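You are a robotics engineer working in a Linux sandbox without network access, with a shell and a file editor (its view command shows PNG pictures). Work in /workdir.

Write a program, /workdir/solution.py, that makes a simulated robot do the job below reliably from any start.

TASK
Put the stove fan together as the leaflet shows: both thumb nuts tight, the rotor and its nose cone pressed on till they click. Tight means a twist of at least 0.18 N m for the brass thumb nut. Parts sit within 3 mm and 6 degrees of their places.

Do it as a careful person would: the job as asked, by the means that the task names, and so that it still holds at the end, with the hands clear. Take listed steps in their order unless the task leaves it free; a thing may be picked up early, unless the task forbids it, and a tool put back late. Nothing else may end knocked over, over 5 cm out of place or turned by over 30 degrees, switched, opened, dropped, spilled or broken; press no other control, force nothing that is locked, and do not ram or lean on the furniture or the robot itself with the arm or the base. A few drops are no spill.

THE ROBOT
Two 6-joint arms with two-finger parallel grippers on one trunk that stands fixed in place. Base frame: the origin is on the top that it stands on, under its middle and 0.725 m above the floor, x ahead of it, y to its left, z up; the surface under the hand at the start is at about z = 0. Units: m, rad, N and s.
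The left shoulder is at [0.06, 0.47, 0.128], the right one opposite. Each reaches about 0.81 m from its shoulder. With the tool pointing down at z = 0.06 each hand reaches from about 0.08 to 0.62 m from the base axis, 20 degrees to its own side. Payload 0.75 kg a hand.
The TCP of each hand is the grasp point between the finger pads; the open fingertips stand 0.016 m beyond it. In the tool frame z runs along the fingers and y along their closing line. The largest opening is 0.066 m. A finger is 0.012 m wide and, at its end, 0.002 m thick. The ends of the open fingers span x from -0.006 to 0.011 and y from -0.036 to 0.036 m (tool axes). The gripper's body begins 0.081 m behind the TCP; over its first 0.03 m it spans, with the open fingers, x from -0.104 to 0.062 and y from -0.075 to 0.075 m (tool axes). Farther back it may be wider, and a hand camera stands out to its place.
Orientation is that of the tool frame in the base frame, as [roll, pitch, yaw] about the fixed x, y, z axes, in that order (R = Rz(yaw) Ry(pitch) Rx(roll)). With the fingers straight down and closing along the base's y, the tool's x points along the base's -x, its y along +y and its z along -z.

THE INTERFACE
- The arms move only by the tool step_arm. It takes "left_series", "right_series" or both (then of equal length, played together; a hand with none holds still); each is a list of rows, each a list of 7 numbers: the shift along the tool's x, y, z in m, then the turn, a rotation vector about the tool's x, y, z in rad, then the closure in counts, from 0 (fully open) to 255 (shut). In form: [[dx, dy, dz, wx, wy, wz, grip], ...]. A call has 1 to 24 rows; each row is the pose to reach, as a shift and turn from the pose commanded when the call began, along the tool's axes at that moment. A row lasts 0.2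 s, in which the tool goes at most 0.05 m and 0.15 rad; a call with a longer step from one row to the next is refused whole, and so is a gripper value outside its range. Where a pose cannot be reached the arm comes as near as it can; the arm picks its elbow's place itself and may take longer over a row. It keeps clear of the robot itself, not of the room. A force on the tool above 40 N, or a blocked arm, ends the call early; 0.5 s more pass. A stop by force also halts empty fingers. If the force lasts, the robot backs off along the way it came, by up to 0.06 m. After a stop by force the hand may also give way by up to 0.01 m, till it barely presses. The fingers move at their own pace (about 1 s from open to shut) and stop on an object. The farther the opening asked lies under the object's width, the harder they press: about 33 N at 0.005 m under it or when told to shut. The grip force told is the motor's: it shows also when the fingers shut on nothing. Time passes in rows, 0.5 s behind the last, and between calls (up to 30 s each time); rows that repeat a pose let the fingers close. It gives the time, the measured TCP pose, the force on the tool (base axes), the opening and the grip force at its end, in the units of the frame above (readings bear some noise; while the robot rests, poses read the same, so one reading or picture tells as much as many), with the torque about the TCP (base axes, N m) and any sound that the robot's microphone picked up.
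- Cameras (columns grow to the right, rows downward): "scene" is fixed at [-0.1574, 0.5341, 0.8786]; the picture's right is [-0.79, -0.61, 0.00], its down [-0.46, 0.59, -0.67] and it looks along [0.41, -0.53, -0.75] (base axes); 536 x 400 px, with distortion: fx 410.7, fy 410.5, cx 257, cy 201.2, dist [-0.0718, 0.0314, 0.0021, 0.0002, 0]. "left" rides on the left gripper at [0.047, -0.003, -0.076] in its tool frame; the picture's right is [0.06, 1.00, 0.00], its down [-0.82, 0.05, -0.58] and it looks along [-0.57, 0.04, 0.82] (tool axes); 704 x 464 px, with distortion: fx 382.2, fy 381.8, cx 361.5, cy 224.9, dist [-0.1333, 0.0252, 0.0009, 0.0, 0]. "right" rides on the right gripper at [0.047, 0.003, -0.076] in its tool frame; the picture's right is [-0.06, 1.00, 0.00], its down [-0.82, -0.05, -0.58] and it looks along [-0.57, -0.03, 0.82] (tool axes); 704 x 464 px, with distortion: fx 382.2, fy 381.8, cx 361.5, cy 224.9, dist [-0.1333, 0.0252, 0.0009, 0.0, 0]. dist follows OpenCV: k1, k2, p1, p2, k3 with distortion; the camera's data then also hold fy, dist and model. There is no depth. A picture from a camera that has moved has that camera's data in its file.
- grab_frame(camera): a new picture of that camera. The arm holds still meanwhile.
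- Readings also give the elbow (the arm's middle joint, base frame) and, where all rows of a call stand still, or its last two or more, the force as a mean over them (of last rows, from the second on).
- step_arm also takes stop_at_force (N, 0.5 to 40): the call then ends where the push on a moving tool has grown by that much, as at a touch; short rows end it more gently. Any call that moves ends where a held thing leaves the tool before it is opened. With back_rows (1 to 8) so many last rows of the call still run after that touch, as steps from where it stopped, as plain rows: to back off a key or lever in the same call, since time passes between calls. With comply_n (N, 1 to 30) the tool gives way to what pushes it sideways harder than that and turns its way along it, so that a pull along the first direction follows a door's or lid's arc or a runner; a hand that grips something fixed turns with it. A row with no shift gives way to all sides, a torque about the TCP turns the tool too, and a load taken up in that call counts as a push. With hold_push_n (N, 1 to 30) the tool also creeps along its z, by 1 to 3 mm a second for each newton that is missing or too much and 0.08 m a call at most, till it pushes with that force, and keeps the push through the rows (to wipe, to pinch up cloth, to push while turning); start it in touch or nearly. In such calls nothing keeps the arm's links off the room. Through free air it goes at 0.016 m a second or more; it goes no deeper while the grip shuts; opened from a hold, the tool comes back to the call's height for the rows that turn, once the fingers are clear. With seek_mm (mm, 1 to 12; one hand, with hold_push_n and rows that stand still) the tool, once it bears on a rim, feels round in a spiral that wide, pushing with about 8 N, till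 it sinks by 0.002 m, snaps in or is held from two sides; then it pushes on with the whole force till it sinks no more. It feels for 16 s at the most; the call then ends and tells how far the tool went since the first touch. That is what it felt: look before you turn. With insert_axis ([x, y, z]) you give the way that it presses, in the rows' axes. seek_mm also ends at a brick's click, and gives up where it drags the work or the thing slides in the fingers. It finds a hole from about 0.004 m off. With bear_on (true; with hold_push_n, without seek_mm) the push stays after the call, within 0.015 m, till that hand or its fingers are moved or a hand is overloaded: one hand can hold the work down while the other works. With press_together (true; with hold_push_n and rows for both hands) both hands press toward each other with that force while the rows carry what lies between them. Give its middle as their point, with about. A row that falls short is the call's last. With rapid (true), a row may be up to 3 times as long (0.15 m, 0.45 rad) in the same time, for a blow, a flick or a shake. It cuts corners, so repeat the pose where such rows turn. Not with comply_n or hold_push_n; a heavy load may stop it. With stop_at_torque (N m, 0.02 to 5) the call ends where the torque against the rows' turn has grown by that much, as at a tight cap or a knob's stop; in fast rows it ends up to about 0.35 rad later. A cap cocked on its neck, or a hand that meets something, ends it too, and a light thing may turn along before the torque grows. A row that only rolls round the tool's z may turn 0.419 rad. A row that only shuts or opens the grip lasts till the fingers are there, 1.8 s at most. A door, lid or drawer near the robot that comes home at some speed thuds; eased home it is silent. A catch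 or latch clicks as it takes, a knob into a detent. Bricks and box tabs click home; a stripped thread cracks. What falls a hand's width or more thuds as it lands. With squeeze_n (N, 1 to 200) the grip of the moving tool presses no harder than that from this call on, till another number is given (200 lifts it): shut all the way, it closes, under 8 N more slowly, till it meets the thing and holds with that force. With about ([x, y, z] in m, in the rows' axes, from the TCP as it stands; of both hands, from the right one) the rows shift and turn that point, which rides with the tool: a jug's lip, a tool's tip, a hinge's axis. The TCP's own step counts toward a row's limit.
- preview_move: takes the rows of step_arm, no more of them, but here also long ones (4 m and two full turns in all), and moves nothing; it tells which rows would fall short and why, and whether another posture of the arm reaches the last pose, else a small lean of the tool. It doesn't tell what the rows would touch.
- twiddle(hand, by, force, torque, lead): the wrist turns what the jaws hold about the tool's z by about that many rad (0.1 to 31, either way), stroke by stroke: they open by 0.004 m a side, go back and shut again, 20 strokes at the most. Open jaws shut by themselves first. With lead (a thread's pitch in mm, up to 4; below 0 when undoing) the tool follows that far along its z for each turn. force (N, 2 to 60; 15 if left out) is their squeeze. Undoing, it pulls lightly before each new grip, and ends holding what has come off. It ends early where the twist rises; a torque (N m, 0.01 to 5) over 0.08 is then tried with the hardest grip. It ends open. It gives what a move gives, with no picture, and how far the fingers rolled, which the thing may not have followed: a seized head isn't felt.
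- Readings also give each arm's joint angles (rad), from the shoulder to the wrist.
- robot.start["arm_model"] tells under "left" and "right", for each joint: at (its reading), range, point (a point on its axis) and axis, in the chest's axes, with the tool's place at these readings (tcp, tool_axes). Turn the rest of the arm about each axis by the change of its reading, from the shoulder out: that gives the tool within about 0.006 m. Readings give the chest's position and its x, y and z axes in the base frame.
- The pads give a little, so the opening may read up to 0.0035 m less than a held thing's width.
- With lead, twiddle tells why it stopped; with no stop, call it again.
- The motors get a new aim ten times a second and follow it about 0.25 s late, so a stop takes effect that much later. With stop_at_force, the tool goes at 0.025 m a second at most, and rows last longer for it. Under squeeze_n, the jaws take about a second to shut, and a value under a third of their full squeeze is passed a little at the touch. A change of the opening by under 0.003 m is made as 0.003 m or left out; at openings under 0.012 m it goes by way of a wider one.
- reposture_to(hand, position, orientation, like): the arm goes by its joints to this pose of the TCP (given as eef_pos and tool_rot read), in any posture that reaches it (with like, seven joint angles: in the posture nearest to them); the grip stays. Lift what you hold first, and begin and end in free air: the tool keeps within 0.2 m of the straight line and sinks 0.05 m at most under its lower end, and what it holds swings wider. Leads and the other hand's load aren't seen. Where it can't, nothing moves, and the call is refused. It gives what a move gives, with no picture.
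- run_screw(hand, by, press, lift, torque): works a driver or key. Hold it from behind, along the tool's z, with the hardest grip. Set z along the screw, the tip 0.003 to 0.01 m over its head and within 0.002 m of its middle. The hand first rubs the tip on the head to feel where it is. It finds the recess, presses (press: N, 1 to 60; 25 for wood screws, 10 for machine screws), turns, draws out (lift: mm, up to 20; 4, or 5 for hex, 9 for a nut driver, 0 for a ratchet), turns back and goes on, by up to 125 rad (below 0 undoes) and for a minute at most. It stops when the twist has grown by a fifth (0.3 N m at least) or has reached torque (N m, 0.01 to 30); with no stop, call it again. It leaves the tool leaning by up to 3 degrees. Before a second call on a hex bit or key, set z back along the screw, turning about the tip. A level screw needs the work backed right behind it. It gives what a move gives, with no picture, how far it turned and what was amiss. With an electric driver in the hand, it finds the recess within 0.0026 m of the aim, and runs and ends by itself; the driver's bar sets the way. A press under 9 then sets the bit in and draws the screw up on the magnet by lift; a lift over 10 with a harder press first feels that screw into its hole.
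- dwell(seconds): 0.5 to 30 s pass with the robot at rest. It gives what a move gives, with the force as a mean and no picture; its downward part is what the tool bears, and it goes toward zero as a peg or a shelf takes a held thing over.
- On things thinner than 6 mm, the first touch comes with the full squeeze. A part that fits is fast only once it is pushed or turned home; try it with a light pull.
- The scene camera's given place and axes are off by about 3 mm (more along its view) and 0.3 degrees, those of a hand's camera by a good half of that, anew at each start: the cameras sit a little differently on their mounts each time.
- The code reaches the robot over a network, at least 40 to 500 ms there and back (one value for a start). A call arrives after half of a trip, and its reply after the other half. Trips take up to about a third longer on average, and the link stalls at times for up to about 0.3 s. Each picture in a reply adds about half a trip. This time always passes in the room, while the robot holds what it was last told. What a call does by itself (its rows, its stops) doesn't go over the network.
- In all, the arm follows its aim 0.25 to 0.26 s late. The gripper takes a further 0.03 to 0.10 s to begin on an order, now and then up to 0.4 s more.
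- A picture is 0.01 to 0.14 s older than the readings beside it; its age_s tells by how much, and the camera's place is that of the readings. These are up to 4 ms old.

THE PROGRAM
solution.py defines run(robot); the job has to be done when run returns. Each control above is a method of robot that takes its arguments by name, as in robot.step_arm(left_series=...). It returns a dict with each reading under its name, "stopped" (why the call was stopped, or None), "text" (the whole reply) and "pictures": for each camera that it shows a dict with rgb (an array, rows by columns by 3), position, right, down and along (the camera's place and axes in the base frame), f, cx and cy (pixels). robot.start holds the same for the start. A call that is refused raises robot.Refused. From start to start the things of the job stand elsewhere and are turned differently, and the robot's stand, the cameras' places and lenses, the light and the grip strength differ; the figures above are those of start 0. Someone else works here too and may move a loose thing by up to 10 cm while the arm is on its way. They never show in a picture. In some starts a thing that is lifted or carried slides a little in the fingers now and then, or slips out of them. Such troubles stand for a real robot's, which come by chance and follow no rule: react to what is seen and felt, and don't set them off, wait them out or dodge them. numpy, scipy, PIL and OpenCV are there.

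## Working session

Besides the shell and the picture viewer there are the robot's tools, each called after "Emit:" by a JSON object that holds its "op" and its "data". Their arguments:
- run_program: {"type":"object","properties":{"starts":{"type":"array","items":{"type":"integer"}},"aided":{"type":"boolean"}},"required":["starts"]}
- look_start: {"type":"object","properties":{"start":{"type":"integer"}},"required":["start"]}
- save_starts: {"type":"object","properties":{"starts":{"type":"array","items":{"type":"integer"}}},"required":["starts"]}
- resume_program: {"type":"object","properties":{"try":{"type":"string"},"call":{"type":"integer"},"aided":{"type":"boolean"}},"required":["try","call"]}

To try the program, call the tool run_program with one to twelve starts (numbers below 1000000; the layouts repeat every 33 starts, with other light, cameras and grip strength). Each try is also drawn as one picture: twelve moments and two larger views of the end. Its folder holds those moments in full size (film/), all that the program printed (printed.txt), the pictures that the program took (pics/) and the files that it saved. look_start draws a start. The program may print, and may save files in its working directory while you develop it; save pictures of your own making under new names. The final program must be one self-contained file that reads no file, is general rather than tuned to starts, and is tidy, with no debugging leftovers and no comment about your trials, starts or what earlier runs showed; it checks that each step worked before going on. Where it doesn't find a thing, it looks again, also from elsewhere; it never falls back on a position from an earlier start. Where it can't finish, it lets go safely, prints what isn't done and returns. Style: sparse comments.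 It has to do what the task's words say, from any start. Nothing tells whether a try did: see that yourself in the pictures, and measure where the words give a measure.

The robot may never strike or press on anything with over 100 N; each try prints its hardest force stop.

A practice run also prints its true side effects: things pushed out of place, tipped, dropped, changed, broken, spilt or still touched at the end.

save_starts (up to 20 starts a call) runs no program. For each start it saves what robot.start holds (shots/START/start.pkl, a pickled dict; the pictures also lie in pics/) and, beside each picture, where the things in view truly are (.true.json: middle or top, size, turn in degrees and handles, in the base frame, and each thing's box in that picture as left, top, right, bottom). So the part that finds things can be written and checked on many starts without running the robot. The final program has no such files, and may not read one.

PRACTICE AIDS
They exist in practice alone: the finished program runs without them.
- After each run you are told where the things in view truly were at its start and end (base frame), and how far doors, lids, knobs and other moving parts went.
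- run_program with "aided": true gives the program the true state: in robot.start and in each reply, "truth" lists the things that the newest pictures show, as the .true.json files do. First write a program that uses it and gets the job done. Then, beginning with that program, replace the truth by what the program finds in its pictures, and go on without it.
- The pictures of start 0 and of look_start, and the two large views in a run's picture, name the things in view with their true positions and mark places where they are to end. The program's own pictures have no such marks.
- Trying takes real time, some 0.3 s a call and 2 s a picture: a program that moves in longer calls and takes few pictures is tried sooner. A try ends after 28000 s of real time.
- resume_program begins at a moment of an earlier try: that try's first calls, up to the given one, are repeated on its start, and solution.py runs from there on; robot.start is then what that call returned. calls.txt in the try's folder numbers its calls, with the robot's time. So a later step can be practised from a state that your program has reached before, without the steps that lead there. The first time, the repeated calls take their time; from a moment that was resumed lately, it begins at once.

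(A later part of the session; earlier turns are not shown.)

Emit:
{"op": "run_program", "data": {"starts": [60,61,62,63,64,65,33]}}

```text
start 60: the program ran to its end; ended at 1762 s after 1054 calls; force stops 0; side effects: none; picture: runs/035_start60/film.png
truly, at the start (base frame, m): stove fan stand middle [0.25, -0.065, 0.087], turned -123.0 degrees; thermoelectric tile middle [0.308, 0.344, 0.016], turned -122.0 degrees; finned heat sink middle [0.272, 0.176, 0.028], turned 84.0 degrees; fan motor middle [0.389, 0.221, 0.014], turned -66.0 degrees; motor strap middle [0.398, 0.349, 0.009], turned -87.0 degrees; steel spacer middle [0.371, -0.009, 0.007], turned 0.0 degrees; steel spacer middle [0.103, -0.065, 0.007], turned 40.0 degrees; brass thumb nut middle [0.206, -0.228, 0.008], turned 179.0 degrees; brass thumb nut middle [0.054, -0.285, 0.008], turned 140.0 degrees; three-vaned rotor middle [0.357, -0.376, 0.016], turned -81.0 degrees; nose cone middle [0.426, -0.204, 0.01], turned -37.0 degrees; leaflet middle [0.571, 0.227, 0.118], turned -89.0 degrees; tile rest middle [0.308, 0.344, 0.007], turned -122.0 degrees
truly, at the end (base frame, m): stove fan stand middle [0.19, -0.013, 0.087], turned -5.0 degrees; thermoelectric tile middle [0.19, -0.013, 0.11], turned -94.0 degrees; finned heat sink middle [0.19, -0.014, 0.14], turned 175.0 degrees; fan motor middle [0.188, -0.027, 0.147], turned -5.0 degrees; motor strap middle [0.19, -0.013, 0.155], turned 175.0 degrees; steel spacer middle [0.155, -0.01, 0.157], turned -31.0 degrees; steel spacer middle [0.226, -0.015, 0.157], turned -47.0 degrees; brass thumb nut middle [0.226, -0.016, 0.172], turned 130.0 degrees; brass thumb nut middle [0.154, -0.01, 0.172], turned 171.0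 degrees; three-vaned rotor middle [0.178, -0.056, 0.137], turned 177.0 degrees; nose cone middle [0.185, -0.076, 0.146], turned 176.0 degrees; tile rest middle [0.308, 0.344, 0.007], turned -122.0 degrees; fountain cover middle [0.245, -0.62, 0.013], turned -90.0 degrees; leaflet middle [0.571, 0.227, 0.118], turned -89.0 degrees
END [] [('rotor', True), ('cone', True)]

start 61: the program ran to its end; ended at 2419 s after 1307 calls; force stops 0; side effects: none; picture: runs/035_start61/film.png
truly, at the start (base frame, m): stove fan stand middle [0.226, 0.022, 0.087], turned 163.0 degrees; thermoelectric tile middle [0.181, 0.378, 0.016], turned -99.0 degrees; finned heat sink middle [0.12, 0.197, 0.028], turned -104.0 degrees; fan motor middle [0.297, 0.238, 0.014], turned -119.0 degrees; motor strap middle [0.358, 0.045, 0.009], turned -154.0 degrees; steel spacer middle [0.116, 0.034, 0.007], turned 178.0 degrees; steel spacer middle [0.335, -0.196, 0.007], turned -146.0 degrees; brass thumb nut middle [0.35, -0.25, 0.008], turned 113.0 degrees; brass thumb nut middle [0.35, -0.084, 0.008], turned -83.0 degrees; three-vaned rotor middle [0.22, -0.146, 0.016], turned -22.0 degrees; nose cone middle [0.287, -0.392, 0.01], turned -129.0 degrees; leaflet middle [0.565, 0.203, 0.118], turned -89.0 degrees; tile rest middle [0.181, 0.378, 0.007], turned -99.0 degrees
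truly, at the end (base frame, m): stove fan stand middle [0.186, -0.012, 0.087], turned -3.0 degrees; thermoelectric tile middle [0.186, -0.012, 0.11], turned -93.0 degrees; finned heat sink middle [0.186, -0.012, 0.14], turned -3.0 degrees; fan motor middle [0.185, -0.026, 0.147], turned -2.0 degrees; motor strap middle [0.186, -0.012, 0.155], turned 177.0 degrees; steel spacer middle [0.221, -0.014, 0.157], turned 155.0 degrees; steel spacer middle [0.15, -0.01, 0.157], turned 118.0 degrees; brass thumb nut middle [0.222, -0.014, 0.172], turned 84.0 degrees; brass thumb nut middle [0.15, -0.01, 0.172], turned -154.0 degrees; three-vaned rotor middle [0.197, -0.056, 0.142], turned 175.0 degrees; nose cone middle [0.184, -0.075, 0.146], turned -5.0 degrees; fountain cover middle [0.245, -0.57, 0.013], turned -90.0 degrees; tile rest middle [0.181, 0.378, 0.007], turned -99.0 degrees; new fountain filter middle [0.06, -0.65, 0.014], turned -90.0 degrees; leaflet middle [0.389, -0.82, 0.096], turned -90.0 degrees
Trouble while running a thumb nut down: the nut slipped out of the fingers
Trouble while finding the nut: the nut is nowhere to be seen
END [] [('rotor', True), ('cone', True)]

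start 62: the program ran to its end; ended at 1718 s after 1082 calls; force stops 0; side effects: none; picture: runs/035_start62/film.png
truly, at the start (base frame, m): stove fan stand middle [0.329, 0.035, 0.087], turned 111.0 degrees; thermoelectric tile middle [0.21, 0.328, 0.016], turned -102.0 degrees; finned heat sink middle [0.148, 0.086, 0.028], turned -125.0 degrees; fan motor middle [0.323, 0.198, 0.014], turned -108.0 degrees; motor strap middle [0.336, 0.339, 0.009], turned -124.0 degrees; steel spacer middle [0.487, -0.205, 0.007], turned 111.0 degrees; brass thumb nut middle [0.559, -0.086, 0.008], turned 25.0 degrees; brass thumb nut middle [0.402, -0.437, 0.008], turned -150.0 degrees; three-vaned rotor middle [0.283, -0.214, 0.016], turned 125.0 degrees; nose cone middle [0.498, -0.363, 0.01], turned -1.0 degrees; leaflet middle [0.565, 0.162, 0.118], turned -91.0 degrees; tile rest middle [0.21, 0.328, 0.007], turned -102.0 degrees
truly, at the end (base frame, m): stove fan stand middle [0.181, -0.012, 0.087], turned -7.0 degrees; thermoelectric tile middle [0.181, -0.012, 0.11], turned -97.0 degrees; finned heat sink middle [0.181, -0.013, 0.14], turned -7.0 degrees; fan motor middle [0.179, -0.026, 0.147], turned -8.0 degrees; motor strap middle [0.181, -0.012, 0.155], turned 173.0 degrees; steel spacer middle [0.216, -0.016, 0.157], turned 134.0 degrees; steel spacer middle [0.145, -0.008, 0.157], turned 70.0 degrees; brass thumb nut middle [0.145, -0.008, 0.172], turned -68.0 degrees; brass thumb nut middle [0.216, -0.017, 0.172], turned -133.0 degrees; three-vaned rotor middle [0.187, -0.057, 0.143], turned 167.0 degrees; nose cone middle [0.172, -0.075, 0.146], turned 171.0 degrees; fountain cover middle [0.245, -0.62, 0.013], turned -90.0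 degrees; tile rest middle [0.21, 0.328, 0.007], turned -102.0 degrees; new fountain filter middle [0.06, -0.7, 0.014], turned -90.0 degrees
END [] [('rotor', True), ('cone', True)]

start 63: the program ran to its end; ended at 2183 s after 1119 calls; force stops 0; side effects: none; picture: runs/035_start63/film.png
truly, at the start (base frame, m): stove fan stand middle [0.117, -0.084, 0.087], turned 95.0 degrees; thermoelectric tile middle [0.264, 0.308, 0.016], turned -102.0 degrees; finned heat sink middle [0.102, 0.207, 0.028], turned -176.0 degrees; fan motor middle [0.293, 0.127, 0.014], turned -94.0 degrees; motor strap middle [0.269, 0.187, 0.009], turned 157.0 degrees; steel spacer middle [0.178, 0.074, 0.007], turned -179.0 degrees; steel spacer middle [0.24, 0.022, 0.007], turned -76.0 degrees; brass thumb nut middle [0.426, -0.086, 0.008], turned 152.0 degrees; brass thumb nut middle [0.292, -0.018, 0.008], turned 35.0 degrees; three-vaned rotor middle [0.157, -0.273, 0.016], turned 91.0 degrees; nose cone middle [0.411, -0.281, 0.01], turned -65.0 degrees; leaflet middle [0.527, 0.188, 0.118], turned -90.0 degrees; tile rest middle [0.264, 0.308, 0.007], turned -102.0 degrees
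truly, at the end (base frame, m): stove fan stand middle [0.19, -0.013, 0.087], turned -8.0 degrees; thermoelectric tile middle [0.19, -0.013, 0.11], turned -99.0 degrees; finned heat sink middle [0.19, -0.013, 0.14], turned 171.0 degrees; fan motor middle [0.188, -0.026, 0.147], turned -8.0 degrees; motor strap middle [0.19, -0.013, 0.155], turned 171.0 degrees; steel spacer middle [0.154, -0.008, 0.157], turned 114.0 degrees; steel spacer middle [0.225, -0.018, 0.157], turned -54.0 degrees; brass thumb nut middle [0.225, -0.018, 0.172], turned 82.0 degrees; brass thumb nut middle [0.154, -0.007, 0.172], turned -160.0 degrees; three-vaned rotor middle [0.196, -0.058, 0.143], turned 167.0 degrees; nose cone middle [0.181, -0.075, 0.146], turned 173.0 degrees; fountain cover middle [0.195, -0.62, 0.013], turned -90.0 degrees; tile rest middle [0.265, 0.307, 0.007], turned -102.0 degrees; leaflet middle [0.527, 0.188, 0.118], turned -90.0 degrees
END [] [('rotor', True), ('cone', True)]

start 64: the program ran to its end; ended at 2474 s after 1337 calls; force stops 0; side effects: none; picture: runs/035_start64/film.png
truly, at the start (base frame, m): stove fan stand middle [0.194, -0.072, 0.087], turned 62.0 degrees; thermoelectric tile middle [0.168, 0.206, 0.016], turned -102.0 degrees; finned heat sink middle [0.087, 0.085, 0.028], turned 178.0 degrees; fan motor middle [0.285, 0.126, 0.014], turned -53.0 degrees; motor strap middle [0.341, 0.354, 0.009], turned 102.0 degrees; steel spacer middle [0.27, 0.069, 0.007], turned -133.0 degrees; steel spacer middle [0.344, -0.032, 0.007], turned 63.0 degrees; brass thumb nut middle [0.423, -0.205, 0.008], turned 52.0 degrees; brass thumb nut middle [0.304, -0.396, 0.008], turned 151.0 degrees; three-vaned rotor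 middle [0.235, -0.253, 0.016], turned 159.0 degrees; nose cone middle [0.563, -0.11, 0.01], turned -76.0 degrees; tile rest middle [0.168, 0.206, 0.007], turned -102.0 degrees; leaflet middle [0.555, 0.151, 0.118], turned -89.0 degrees
truly, at the end (base frame, m): stove fan stand middle [0.189, -0.014, 0.087], turned -6.0 degrees; thermoelectric tile middle [0.189, -0.015, 0.11], turned -96.0 degrees; finned heat sink middle [0.189, -0.015, 0.14], turned 174.0 degrees; fan motor middle [0.187, -0.028, 0.147], turned -6.0 degrees; motor strap middle [0.189, -0.015, 0.155], turned -6.0 degrees; steel spacer middle [0.225, -0.019, 0.157], turned -140.0 degrees; steel spacer middle [0.153, -0.011, 0.157], turned 22.0 degrees; brass thumb nut middle [0.225, -0.018, 0.172], turned 50.0 degrees; brass thumb nut middle [0.153, -0.01, 0.172], turned -30.0 degrees; three-vaned rotor middle [0.18, -0.058, 0.159], turned -7.0 degrees; nose cone middle [0.182, -0.077, 0.146], turned 171.0 degrees; fountain cover middle [0.245, -0.62, 0.013], turned -90.0 degrees; tile rest middle [0.168, 0.206, 0.007], turned -101.0 degrees
Trouble while fitting the tile: the tile is cocked in its pocket
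Trouble while running a thumb nut down: the nut is not where it was
END [] [('rotor', True), ('cone', True)]

start 65: the program ran to its end; ended at 2173 s after 1291 calls; force stops 0; side effects: none; picture: runs/035_start65/film.png
truly, at the start (base frame, m): stove fan stand middle [0.24, -0.041, 0.087], turned 159.0 degrees; thermoelectric tile middle [0.188, 0.34, 0.016], turned -107.0 degrees; finned heat sink middle [0.122, 0.232, 0.028], turned 175.0 degrees; fan motor middle [0.268, 0.14, 0.014], turned -71.0 degrees; motor strap middle [0.141, 0.116, 0.009], turned -54.0 degrees; steel spacer middle [0.348, 0.058, 0.007], turned 82.0 degrees; steel spacer middle [0.232, -0.247, 0.007], turned 170.0 degrees; brass thumb nut middle [0.267, -0.455, 0.008], turned 99.0 degrees; brass thumb nut middle [0.254, -0.32, 0.008], turned 26.0 degrees; three-vaned rotor middle [0.384, -0.412, 0.016], turned -13.0 degrees; nose cone middle [0.234, -0.17, 0.01], turned -90.0 degrees; tile rest middle [0.188, 0.34, 0.007], turned -107.0 degrees; leaflet middle [0.562, 0.138, 0.118], turned -94.0 degrees; fountain cover middle [0.245, -0.62, 0.013], turned -90.0 degrees
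truly, at the end (base frame, m): stove fan stand middle [0.188, -0.01, 0.087], turned -4.0 degrees; thermoelectric tile middle [0.188, -0.011, 0.11], turned -94.0 degrees; finned heat sink middle [0.189, -0.011, 0.14], turned 176.0 degrees; fan motor middle [0.187, -0.024, 0.147], turned -4.0 degrees; motor strap middle [0.189, -0.01, 0.155], turned 176.0 degrees; steel spacer middle [0.152, -0.008, 0.157], turned 16.0 degrees; steel spacer middle [0.224, -0.013, 0.157], turned 75.0 degrees; brass thumb nut middle [0.152, -0.008, 0.172], turned -171.0 degrees; brass thumb nut middle [0.224, -0.013, 0.172], turned 11.0 degrees; three-vaned rotor middle [0.197, -0.055, 0.143], turned 171.0 degrees; nose cone middle [0.184, -0.073, 0.146], turned -12.0 degrees; fountain cover middle [0.245, -0.62, 0.013], turned -90.0 degrees; tile rest middle [0.188, 0.34, 0.007], turned -107.0 degrees; new fountain filter middle [0.06, -0.7, 0.014], turned -90.0 degrees
Trouble while pressing the cone on: the cone is not where it was
END [] [('rotor', True), ('cone', True)]

start 33: the program ran to its end; ended at 1839 s after 1139 calls; force stops 0; side effects: none; picture: runs/035_start33/film.png
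truly, at the start (base frame, m): stove fan stand middle [0.282, 0.061, 0.087], turned 88.0 degrees; thermoelectric tile middle [0.249, 0.35, 0.016], turned -110.0 degrees; finned heat sink middle [0.15, -0.118, 0.028], turned -118.0 degrees; fan motor middle [0.364, 0.198, 0.014], turned -104.0 degrees; motor strap middle [0.062, 0.198, 0.009], turned 134.0 degrees; steel spacer middle [0.332, 0.386, 0.007], turned -125.0 degrees; steel spacer middle [0.363, 0.0, 0.007], turned 90.0 degrees; brass thumb nut middle [0.385, -0.422, 0.008], turned -171.0 degrees; brass thumb nut middle [0.3, -0.44, 0.008], turned -34.0 degrees; three-vaned rotor middle [0.379, -0.207, 0.016], turned 120.0 degrees; nose cone middle [0.405, -0.354, 0.01], turned 176.0 degrees; tile rest middle [0.249, 0.35, 0.007], turned -110.0 degrees; leaflet middle [0.554, 0.169, 0.118], turned -96.0 degrees; fountain cover middle [0.245, -0.62, 0.013], turned -90.0 degrees
truly, at the end (base frame, m): stove fan stand middle [0.192, -0.012, 0.087], turned -7.0 degrees; thermoelectric tile middle [0.192, -0.012, 0.11], turned -97.0 degrees; finned heat sink middle [0.192, -0.013, 0.14], turned 172.0 degrees; fan motor middle [0.19, -0.026, 0.147], turned -8.0 degrees; motor strap middle [0.192, -0.012, 0.155], turned 172.0 degrees; steel spacer middle [0.228, -0.017, 0.157], turned -165.0 degrees; steel spacer middle [0.157, -0.008, 0.157], turned 103.0 degrees; brass thumb nut middle [0.156, -0.008, 0.172], turned -111.0 degrees; brass thumb nut middle [0.228, -0.017, 0.172], turned -11.0 degrees; three-vaned rotor middle [0.198, -0.057, 0.143], turned 167.0 degrees; nose cone middle [0.183, -0.075, 0.146], turned -8.0 degrees; tile rest middle [0.249, 0.35, 0.007], turned -110.0 degrees; fountain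 cover middle [0.245, -0.62, 0.013], turned -90.0 degrees; new fountain filter middle [0.06, -0.7, 0.014], turned -90.0 degrees
END [] [('rotor', True), ('cone', True)]
```

```bash
cd /workdir/runs; for r in 03[45]_start*; do echo "== $r"; grep -i -e "heard" $r/log.txt | sed 's/^ *//' | cut -c1-110 | tr '\n' '|'; echo; grep -B2 " tight " $r/log.txt | grep -e wring -e tight | cut -c1-70 | tr '\n' '|'; echo; done
```

```text
== 034_start36
[1060] heard: snap|[1120] heard: snap|
 794 wring 2745.0 50.0 52.0 14.2 23.0| 798 tight False 0.6 [188.5 -10.3] -37.5| 826 wring 2686.0 30.0 83.2 16.1 23.0| 830 tight False -0.2 [188.3 -10.4] -40.4| 848 wring -689.0 280.0 197.6 16.5 23.2| 852 tight True -0.4 [188.2 -10.7] -44.7| 890 wring 2665.0 90.0 93.6 16.2 23.0| 894 tight False 0.4 [188.  -10.8] -46.9| 951 wring 1340.0 320.0 260.0 14.1 23.2| 955 tight True -0.2 [188.  -11.2] -58.3| 980 wring -2204.0 420.0 343.2 16.6 23.2| 984 tight True -0.1 [187.9 -11.2] -61.1|
== 034_start43
[1212] heard: snap|[1289] heard: snap|
 974 wring 2745.0 60.0 72.8 12.0 22.9| 978 tight False 0.6 [193.   -9.5] -38.1| 1005 wring 2686.0 60.0 62.4 15.5 23.2| 1009 tight False -0.3 [192.9 -10.2] -33.7| 1026 wring -1077.0 200.0 176.8 17.1 23.2| 1030 tight True -0.6 [192.3 -10.4] -38.2| 1066 wring 2735.0 80.0 104.0 14.6 23.2| 1070 tight False 0.5 [192.5 -11.3] -47.9| 1111 wring 1059.0 330.0 280.8 15.6 23.2| 1115 tight True 0.1 [193.1 -11.6] -52.9| 1140 wring -2527.0 400.0 353.6 14.7 23.5| 1144 tight True -0.4 [193.1 -11.9] -52.6|
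== 034_start55
[1174] heard: snap|[1235] heard: snap|
 931 wring 2754.0 30.0 31.2 15.1 22.9| 935 tight False 0.7 [195.1  -4.9] -30.1| 962 wring 2707.0 40.0 52.0 22.8 22.9| 966 tight False -0.2 [195.   -4.9] -34.5| 982 wring -1108.0 150.0 166.4 22.7 23.1| 986 tight True -0.3 [194.3  -4.9] -39.9| 1024 wring 2501.0 150.0 114.4 14.8 23.1| 1028 tight False 0.3 [194.7  -5.8] -48.9| 1080 wring 1838.0 370.0 291.2 16.8 23.2| 1084 tight True -0.2 [194.8  -6.1] -60.3| 1105 wring -2637.0 380.0 301.6 19.4 23.4| 1109 tight True -0.0 [194.7  -5.6] -60.2|
== 034_start56
[988] heard: snap|[1050] heard: snap|
 742 wring 2744.0 50.0 83.2 20.1 23.0| 746 tight False 0.4 [191.3  -3.4] -62.3| 774 wring 2691.0 60.0 72.8 14.4 23.2| 778 tight False -0.3 [190.7  -3.5] -71.9| 798 wring -1580.0 210.0 176.8 17.7 23.2| 802 tight True -0.5 [190.4  -3.6] -73.1| 838 wring 2730.0 100.0 124.8 17.8 23.2| 842 tight False 0.6 [190.5  -4.4] -71.9| 880 wring 869.0 350.0 249.6 14.3 23.2| 884 tight True 0.1 [190.7  -4.3] -81.4| 907 wring -2353.0 460.0 395.2 16.0 23.4| 911 tight True -0.3 [190.7  -3.7] -77.9|
== 034_start59
[1213] heard: snap|[1386] heard: snap|
 966 wring 2730.0 50.0 41.6 20.5 23.2| 970 tight False 0.5 [194.2 -10. ] -12.8| 998 wring 2676.0 40.0 93.6 19.2 23.2| 1002 tight False -0.3 [193.5  -9.4] -26.9| 1022 wring -1737.0 230.0 176.8 16.8 23.3| 1026 tight True -0.4 [193.3  -9.3] -30.0| 1064 wring 2656.0 120.0 166.4 16.8 23.2| 1068 tight False 0.4 [193.5  -9.3] -30.2| 1113 wring 483.0 320.0 301.6 16.5 23.3| 1117 tight True 0.0 [193.5  -9.9] -40.5| 1142 wring -2492.0 370.0 301.6 17.2 23.8| 1146 tight True -0.2 [193.3  -9.7] -42.0|
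== 034_start66
[985] heard: snap|[1048] heard: snap|
 749 wring 2735.0 50.0 52.0 16.1 23.1| 753 tight False 0.9 [188.6  -2.2] -22.2| 780 wring 2681.0 70.0 62.4 14.1 23.1| 784 tight False -0.0 [188.3  -2. ] -24.4| 801 wring -934.0 170.0 197.6 16.4 23.1| 805 tight True -0.2 [188.1  -1.5] -32.4| 844 wring 2752.0 110.0 104.0 13.7 23.1| 848 tight False 0.4 [188.3  -1.3] -35.7| 888 wring 391.0 330.0 270.4 16.6 23.4| 892 tight True -0.1 [188.3  -1.2] -39.7| 912 wring -2475.0 390.0 374.4 17.0 23.4| 916 tight True -0.1 [188.3  -1.5] -37.3|
== 034_start70
[1043] heard: snap|[1135] heard: snap|
 796 wring 2724.0 20.0 93.6 13.7 23.0| 800 tight False 0.8 [195.1  -9.2] -41.6| 833 wring 2669.0 30.0 62.4 15.2 23.0| 837 tight False -0.1 [195.1  -9.2] -42.8| 860 wring -550.0 210.0 187.2 18.3 23.0| 864 tight True -0.4 [194.3  -8.4] -50.4| 903 wring 2602.0 80.0 166.4 17.5 23.0| 907 tight False 0.5 [195.   -8.8] -58.5| 945 wring 1534.0 320.0 260.0 15.4 23.3| 949 tight True -0.1 [195.3  -8.6] -58.5| 971 wring -2093.0 400.0 343.2 17.4 23.3| 975 tight True -0.2 [194.7  -8.5] -51.6|
== 035_start33
[1059] heard: snap|[1121] heard: snap|
 817 wring 2745.0 40.0 83.2 13.1 23.0| 821 tight False 0.7 [189.3  -3.9] -115.0| 848 wring 2686.0 80.0 104.0 13.7 23.0| 852 tight False -0.2 [189.3  -4. ] -113.6| 872 wring -953.0 170.0 156.0 16.2 23.1| 876 tight True -0.5 [188.7  -4.2] -110.1| 914 wring 2775.0 70.0 135.2 14.8 23.1| 918 tight False 0.4 [188.8  -4.2] -115.2| 954 wring 325.0 340.0 280.8 17.1 23.2| 958 tight True 0.0 [188.9  -5.1] -126.3| 981 wring -2405.0 290.0 260.0 17.1 23.8| 985 tight True -0.1 [188.6  -4.7] -114.3|
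== 035_start60
[966] heard: snap|[1036] heard: snap|
 741 wring 2747.0 30.0 52.0 14.0 22.9| 745 tight False 0.5 [189.9  -2.9] -33.9| 773 wring 1951.0 200.0 176.8 17.3 23.2| 777 tight True -0.1 [189.4  -2.9] -43.1| 814 wring 2557.0 100.0 145.6 14.6 23.2| 818 tight False 0.5 [189.7  -3. ] -42.3| 856 wring 1030.0 320.0 239.2 14.6 23.2| 860 tight True 0.1 [189.7  -3.4] -49.5| 885 wring -2627.0 320.0 291.2 14.8 23.8| 889 tight True -0.0 [190.   -3.1] -53.4|
== 035_start61
[1221] heard: snap|[1289] heard: snap|
 999 wring 2728.0 20.0 135.2 12.3 23.2| 1003 tight False 0.4 [191.3  -5.5] -23.0| 1031 wring 2086.0 190.0 176.8 16.1 23.2| 1035 tight True -0.4 [191.   -6.6] -17.7| 1077 wring 2763.0 110.0 135.2 15.7 23.2| 1081 tight False 0.1 [191.   -7.2] -22.1| 1117 wring 199.0 320.0 270.4 13.7 23.2| 1121 tight True -0.3 [191.2  -8. ] -31.0| 1150 wring -2505.0 380.0 249.6 19.7 23.5| 1154 tight True -0.1 [191.4  -7.9] -33.1|
== 035_start62
[1000] heard: snap|[1064] heard: snap|
 775 wring 2730.0 30.0 62.4 14.2 22.9| 779 tight False 0.7 [188.7  -6.9] -67.5| 809 wring 2667.0 120.0 114.4 12.5 22.9| 813 tight False -0.1 [189.3  -7.1] -75.7| 824 wring -2560.0 180.0 197.6 22.1 23.2| 828 tight True -0.0 [188.9  -6.8] -78.6| 865 wring 2695.0 130.0 114.4 15.4 23.2| 869 tight False 0.5 [189.1  -8. ] -83.8| 904 wring 23.0 320.0 249.6 18.9 23.2| 908 tight True 0.1 [189.6  -8.4] -89.6| 928 wring -2529.0 390.0 343.2 19.4 23.5| 932 tight True 0.0 [189.5  -8. ] -89.7|
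== 035_start63
[1027] heard: snap|[1101] heard: snap|
 806 wring 2798.0 30.0 62.4 12.7 23.2| 810 tight False 0.6 [193.9  -3.9] -94.7| 838 wring 1585.0 190.0 156.0 16.6 23.2| 842 tight True -0.0 [193.8  -3.8] -105.8| 879 wring 2621.0 90.0 156.0 15.1 23.2| 883 tight False 0.6 [194.   -4.1] -102.8| 932 wring 1018.0 330.0 301.6 14.8 23.2| 936 tight True 0.2 [194.6  -3.8] -108.8| 956 wring -2332.0 380.0 343.2 17.6 23.9| 960 tight True 0.1 [194.4  -3.9] -103.5|
== 035_start64
[1223] heard: snap|[1319] heard: snap|
 978 wring 2642.0 60.0 104.0 12.9 23.2| 982 tight False 0.5 [189.4  -5.2] -62.5| 1011 wring 2782.0 60.0 31.2 14.7 22.9| 1015 tight False -0.3 [188.8  -4.7] -70.0| 1033 wring -913.0 160.0 166.4 17.7 22.9| 1037 tight True -0.5 [188.5  -5.1] -73.3| 1077 wring 2763.0 100.0 72.8 16.4 23.2| 1081 tight False 0.3 [188.1  -4.4] -73.4| 1123 wring 1534.0 320.0 260.0 14.9 23.2| 1127 tight True -0.2 [188.9  -4.4] -79.7| 1156 wring -2436.0 380.0 374.4 20.6 23.2| 1160 tight True -0.4 [188.8  -4.3] -80.5|
== 035_start65
[1116] heard: snap|[1273] heard: snap|
 852 wring 2735.0 40.0 52.0 13.2 23.2| 856 tight False 0.7 [190.4  -8.7] -21.8| 883 wring 2681.0 40.0 83.2 15.7 23.2| 887 tight False -0.1 [190.4  -8.9] -21.6| 911 wring -754.0 210.0 176.8 17.1 23.2| 915 tight True -0.4 [190.1  -8.9] -32.0| 935 wring -2194.0 60.0 83.2 14.2 23.2| 939 tight False 1.0 [189.8  -9. ] -39.2| 965 wring 2621.0 90.0 124.8 16.0 23.2| 969 tight False 0.3 [190.3  -9.9] -36.6| 1016 wring 2257.0 330.0 260.0 14.6 23.2| 1020 tight True -0.3 [190.7 -10.3] -47.3| 1046 wring -2185.0 370.0 322.4 14.4 23.6| 1050 tight True -0.2 [190.9 -10.2] -46.9|
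```

View /workdir/runs/035_start61/film.png

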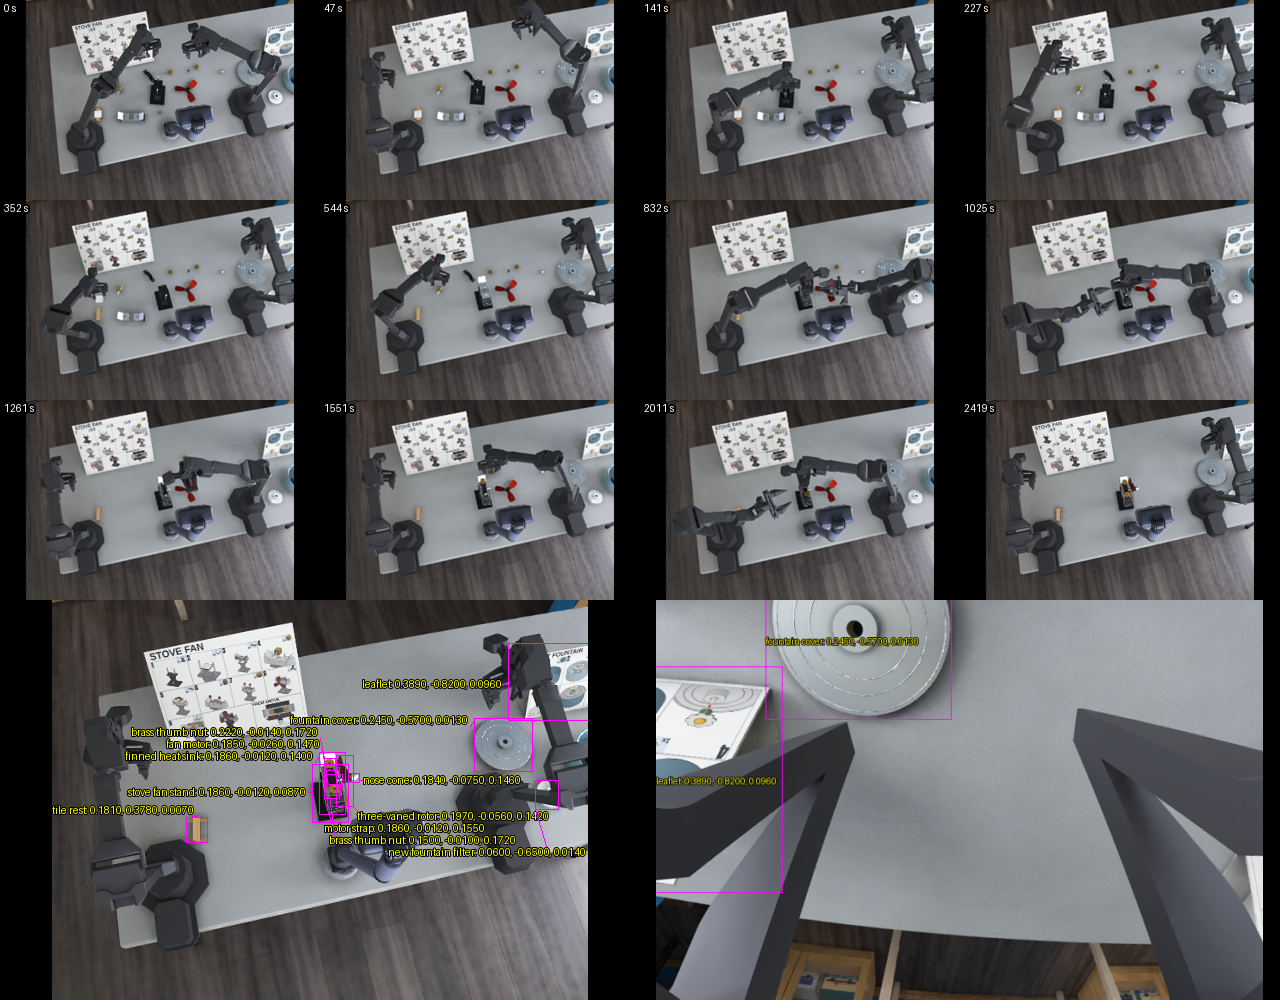

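```bash
cd /workdir/src; cat a_geom.py b_shapes.py
```

```text
"""Puts the stove fan together with two arms, guided by the hand cameras.

Solid models of the parts are fitted to the edges in the pictures. One Kalman filter
takes these fits and learns both where the parts are and how far each arm's readings are off.
"""
from collections import Counter
from functools import cache
from itertools import product

import cv2
import numpy as np
from scipy.spatial import ConvexHull
from scipy.spatial.distance import cdist
from scipy.spatial.transform import Rotation

MM = 0.001
PI = np.pi
UP = np.array([0.0, 0.0, 1.0])
DOWN = np.diag([-1.0, 1.0, -1.0])
WHITE = np.float32(65535)
FAR = 90  # widest search for an outline, in pixels


class Failed(Exception):
    """A step that did not work out."""


class Lost(Failed):
    """A thing is not where it was thought to be."""

    def __init__(self, thing, how):
        super().__init__(f'the {thing.kind} {how}')
        self.thing = thing


# ---------------------------------------------------------------- geometry

def rot(w):
    return Rotation.from_rotvec(w).as_matrix()


def rotvec(R):
    return Rotation.from_matrix(R).as_rotvec()


def about(axis, angle):
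    """Rotation matrices about the x, y or z axis (0, 1, 2), for one angle or many."""
    i, j = (axis + 1) % 3, (axis + 2) % 3
    R = np.zeros(np.shape(angle) + (3, 3))
    R[..., axis, axis] = 1
    R[..., i, i] = R[..., j, j] = np.cos(angle)
    R[..., j, i] = np.sin(angle)
    R[..., i, j] = -R[..., j, i]
    return R


def pose(R=np.eye(3), p=(0, 0, 0)):
    T = np.zeros(np.shape(R)[:-2] + (4, 4))
    T[..., :3, :3], T[..., :3, 3], T[..., 3, 3] = R, p, 1
    return T


def shift(x=0.0, y=0.0, z=0.0):
    return pose(p=(x, y, z))


def turn(axis, angle):
    return pose(about(axis, angle))


def inv(T):
    return pose(T[:3, :3].T, -T[:3, :3].T @ T[:3, 3])


def twist(x):
    return pose(rot(x[3:]), x[:3])


def untwist(T):
    return np.r_[T[:3, 3], rotvec(T[:3, :3])]


def adjoint(T):
    R = T[:3, :3]
    return np.block([[R, np.cross(T[:3, 3], R.T).T], [np.zeros((3, 3)), R]])


def apply(T, P):
    return P @ np.swapaxes(T[..., :3, :3], -1, -2) + (T[..., None, :3, 3] if T.ndim > 2 else T[:3, 3])


def norm(v):
    return np.linalg.norm(v, axis=-1)


def unit(v):
    return v / (norm(v)[..., None] + 1e-12)


def wrap(a):
    return (a + PI) % (2 * PI) - PI


def yaw(T):
    return np.arctan2(T[1, 0] - T[0, 1], T[0, 0] + T[1, 1])


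def tilt(T):
    return np.arccos(np.clip(T[2, 2], -1, 1))


def upright(T):
    return pose(about(2, yaw(T)), T[:3, 3])


def between(A, B, s):
    return A @ twist(untwist(inv(A) @ B) * s)


# ---------------------------------------------------------------- models (mm, origin at the bottom centre)

def box(x0, x1, y0, y1, z0, z1):
    return np.array([[x, y, z] for x in (x0, x1) for y in (y0, y1) for z in (z0, z1)], float)


def ring(r, z, x=0.0, n=32):
    a = np.arange(n) * 2 * PI / n
    return np.c_[x + r * np.cos(a), r * np.sin(a), np.full(n, float(z))]


def lathe(profile, x=0.0, n=32):
    return np.vstack([ring(r, z, x, n) for r, z in profile])


def forward(solid, z):
    """Lays a solid of revolution along -y at height z."""
    return solid @ about(0, PI / 2).T + [0, 0, z]


def prism(xz, half):
    return np.array([[x, y, z] for x, z in xz for y in (-half, half)], float)


class Shape:
    """A union of convex solids with the rims of its holes, sampled along every edge that may show."""

    axis = UP

    def __init__(self, solids, rims=(), step=1.5, rim_weight=1):
        solids = [s * MM for s in solids]
        corners = np.vstack(solids)
        self.middle = (corners.min(0) + corners.max(0)) / 2
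        self.radius, self.size = norm(corners[:, :2]).max(), norm(corners - self.middle).max()
        planes, edges, self.skins = [], [], []
        for v in solids:
            hull = ConvexHull(v)
            self.skins.append(v if len(v) > 24 else np.unique(np.linspace(v[:, None], v[None], 7).reshape(-1, 3), axis=0))
            eq = hull.equations
            planes.append(eq[np.unique(np.round(eq * [1e4, 1e4, 1e4, 1e6]), axis=0, return_index=True)[1]])
            for f, (tri, others) in enumerate(zip(hull.simplices, hull.neighbors)):
                for k, g in enumerate(others):
                    bend = eq[f, :3] @ eq[g, :3]
                    if g > f and bend < 0.99999:
                        edges.append((v[tri[k - 1]], v[tri[k - 2]], eq[f, :3], eq[g, :3], bend > 0.8, False))
        for v in rims:
            face = UP if v[0, 2] else -UP
            edges += [(v[k - 1] * MM, v[k] * MM, face, face, False, True) for k in range(len(v))]
        self.planes = np.vstack(planes)
        self.first = np.cumsum([0] + [len(p) for p in planes[:-1]])
        rows = []
        for a, b, n1, n2, smooth, rim in edges:
            steps = norm(b - a) / MM / step
            n = max(1, round(steps))
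            rows += [np.r_[a + (k + 0.5) / n * (b - a), unit(b - a), n1, n2, smooth, rim, min(1, steps / n)]
                     for k in range(n)]
        P, D, n1, n2, (smooth, rim, weight) = *np.split(np.array(rows)[:, :12], 4, axis=1), np.array(rows)[:, 12:].T
        buried = sum(self.distance(P + 1e-4 * (np.cos(a) * n1 + np.sin(a) * np.cross(D, n1))) < 0
                     for a in (np.arange(12) + 0.5) * PI / 6)
        keep = (rim > 0) | ((buried < 12) & ((buried != 6) | (smooth > 0)))
        self.P, self.D, self.n1, self.n2 = P[keep], D[keep], n1[keep], n2[keep]
        self.smooth, self.weight = smooth[keep] > 0, (weight * np.where(rim, rim_weight, 1))[keep]

    def distance(self, P):
        """A lower bound of each point's distance, negative inside."""
        return np.maximum.reduceat(P @ self.planes[:, :3].T + self.planes[:, 3], self.first, axis=1).min(1)

    def hides(self, P, eye):
        a = P @ self.planes[:, :3].T + self.planes[:, 3] + 5e-5
        b = self.planes[:, :3] @ eye + self.planes[:, 3] + 5e-5
        t = a / (a - b + 1e-15)
        enter = np.maximum.reduceat(np.where(a > 0, np.where(b > 0, 2, t), 0), self.first, axis=1)
        leave = np.minimum.reduceat(np.where(b > 0, t, 1), self.first, axis=1)
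        return (enter < leave).any(1)

    def visible(self, eye):
        sight = eye - self.P
        front1, front2 = (self.n1 * sight).sum(1) > 0, (self.n2 * sight).sum(1) > 0
        k = np.flatnonzero(np.where(self.smooth, front1 ^ front2, front1 | front2))
        return k[~self.hides(self.P[k], eye)] if len(k) else k


class Assembly(Shape):
    """Shapes fixed together, each at its pose."""

    def __init__(self, parts):
        self.P = np.vstack([apply(T, s.P) for s, T in parts])
        self.D, self.n1, self.n2 = np.hstack([np.stack([s.D, s.n1, s.n2]) @ T[:3, :3].T for s, T in parts])
        self.smooth, self.weight = np.hstack([s.smooth for s, _ in parts]), np.hstack([s.weight for s, _ in parts])
        self.planes = np.vstack([s.planes @ inv(T) for s, T in parts])
        self.skins = [apply(T, skin) for s, T in parts for skin in s.skins]
        starts = np.cumsum([0] + [len(s.planes) for s, _ in parts])
        self.first = np.hstack([s.first + start for (s, _), start in zip(parts, starts)])
        self.middle, self.radius = apply(parts[0][1], parts[0][0].middle), norm(self.P[:, :2]).max()
        self.size = norm(self.P - self.middle).max()


class Tipped(Assembly):
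    """A shape that is turned by R about its core, a point this high on its axis, and rests on the table."""

    def __init__(self, shape, R, core):
        T = pose(R) @ shift(z=-core)
        self.core, self.axis = -apply(T, shape.P)[:, 2].min(), R @ shape.axis
        self.tipping = shift(z=self.core) @ T
        super().__init__([(shape, self.tipping)])


def stand_shape():
    solids = [box(-59.3, 59.3, -41.4, 41.4, 0, 7.5), box(-46, 46, -17.9, 17.9, 100, 108),
              prism([(-33.6, 7.5), (33.6, 7.5), (-10.9, 45), (10.9, 45)], 17.4),
              prism([(-29.8, 100), (29.8, 100), (-10.9, 45), (10.9, 45)], 17.4),
              forward(lathe([(11.5, 17.4), (11.5, 21.7)]), 26.1)]
    for s in (-1, 1):
        solids += [lathe([(2.8, 108), (2.8, 173.8), (1.6, 175)], s * 36, 16),
                   box(s * 12.1, s * 46, -23.9, 23.9, 100, 108), box(s * 20.5, s * 23.5, -23.9, 23.9, 108, 110)]
        solids += [box(s * 12.1, s * 23.5, t * 20.5, t * 23.9, 108, 110) for t in (-1, 1)]
    return Shape(solids, step=2.5)


def rest_solids():
    return [box(-9.85, 9.85, -34.7, 34.7, 0, 14)] + [box(-29.9, 29.9, s * 26.2, s * 34.8, 0, 3.6) for s in (-1, 1)]


def sink_shape():
    solids = [box(-14.5, 14.5, -20, 20, 0, 20.2)]
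    for s in (-1, 1):
        solids += [box(s * 14.5, s * 46, -20, 20, 0, 33), box(-14.5, 14.5, s * 13.45, s * 20, 20.2, 25.2)]
        for root, x, z in ((2.25, 80, 4.8), (9.4, 79.1, 17.75), (17.7, 77.1, 30.6), (24.3, 74.2, 42.9), (31, 70.5, 55)):
            n = 0.9 * unit(np.array([root - z, x - 46]))
            solids.append(prism([(p + a * n) * [s, 1] for p in ((45, root), (x, z)) for a in (-1, 1)], 20))
    return Shape(solids, [ring(3.65, 33, s * 36, 16) for s in (-1, 1)], 2.5)


def motor_shape():
    body = [(sx * (9.7 + 4.3 * np.cos(a)), 14 + sz * (9.7 + 4.3 * np.sin(a)))
            for a in np.arange(5) * PI / 8 for sx in (-1, 1) for sz in (-1, 1)]
    return Shape([prism(body, 13), forward(lathe([(4.35, 13), (4.35, 26.6)], n=24), 14),
                  forward(lathe([(2.1, 26.6), (2.1, 38.2), (0.8, 41)], n=16), 14)], step=1.0)


def strap_shape():
    solids = [box(-17.85, 17.85, -10.85, 10.85, 15, 18.2)]
    for s in (-1, 1):
        solids += [box(s * 15, s * 17.85, -10.85, 10.85, 0, 15), box(s * 17.85, s * 46, -10.85, 10.85, 0, 4.2)]
    return Shape(solids, [ring(4, 4.2, s * 36.1, 16) for s in (-1, 1)])


def rotor_shape():
    outline = ((8, 5.5), (41, 18.3), (63.5, 19.2), (71, 17.7), (76, 11.6), (77, 7))
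    blade = np.array([(x, s * y, z) for x, y in outline for s in (-1, 1) for z in (-0.5, 0.5)])
    blade = blade @ about(0, 0.28).T + [0, 0, 7]
    return Shape([lathe([(12.1, 0), (12.1, 24.6)]), lathe([(3.3, 24.6), (3.3, 32)], n=16)]
                 + [blade @ about(2, k * 2 * PI / 3).T for k in range(3)])


SHAPES = {
    'stand': stand_shape(), 'sink': sink_shape(), 'motor': motor_shape(), 'strap': strap_shape(),
    'rotor': rotor_shape(), 'tile': Shape([box(-20, 20, -20, 20, 0, 4)]), 'rest': Shape(rest_solids()),
    'tile on rest': Shape(rest_solids() + [box(-20, 20, -20, 20, 14, 18)]),
    'spacer': Shape([lathe([(7.5, 0), (7.5, 13.7)])], [ring(3.5, z, n=16) for z in (0, 13.7)], 1.0, 3),
    'nut': Shape([lathe([(13, 5.5), (13, 16)]), lathe([(7, 0), (7, 5.5)])], [ring(3.25, z, n=16) for z in (0, 16)], 1.0),
    'cone': Shape([lathe([(11.1, 0), (11.1, 10), (9.75, 13), (6.6, 17), (2, 19)])], [ring(3.7, 0, n=16)], 1.0),
    'leaflet': Shape([prism([(-117, 0), (118, 236), (118, 0)], 210) @ about(2, PI / 2).T], step=8),
}
# How a fallen part may lie: its turn about its own axis, then its turn about y, and the height of its core.
FALLEN = {'nut aslant': (0, 0.74, 0.0108), 'nut on its side': (0, PI / 2, 0.0108), 'nut upside down': (0, PI, 0.0108),
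          'cone on its side': (0, PI / 2, 0.007), 'cone aslant': (0, 2.05, 0.007), 'cone on its nose': (0, 2.6, 0.007),
          'cone upside down': (0, PI, 0.007), 'spacer on its side': (0, PI / 2, 0.0069),
          'strap on its side': (PI / 2, PI / 2, 0.0135), 'motor on its back': (-PI / 2, PI / 2, 0.014)}
SHAPES.update({kind: Tipped(SHAPES[kind.split()[0]], about(1, tip) @ about(2, facing), core)
               for kind, (facing, tip, core) in FALLEN.items()})
FIXTURES = Shape([lathe([(55, 0), (55, 130)], n=12), prism([(-30, 130), (30, 130), (-170, 600), (-100, 600)], 28)]
                 + [lathe([(110, 0), (110, 20)], 60, 12) + [0, s * 470, 0] for s in (-1, 1)]
                 + [lathe([(70, 0), (70, 150)], 60, 12) + [0, s * 470, 0] for s in (-1, 1)], step=500)
KEEP_OUT = Shape([lathe([(116, 0), (116, 90)], 60) + [0, s * 470, 0] for s in (-1, 1)], step=500)  # round the arms' feet
FINGER = np.array([(-32, 6.8, -50), (-3, 0.5, 14), (7, 0.5, 14), (7, 2, 14), (20.5, 22, -41), (30, 22, -53)]) * MM
```

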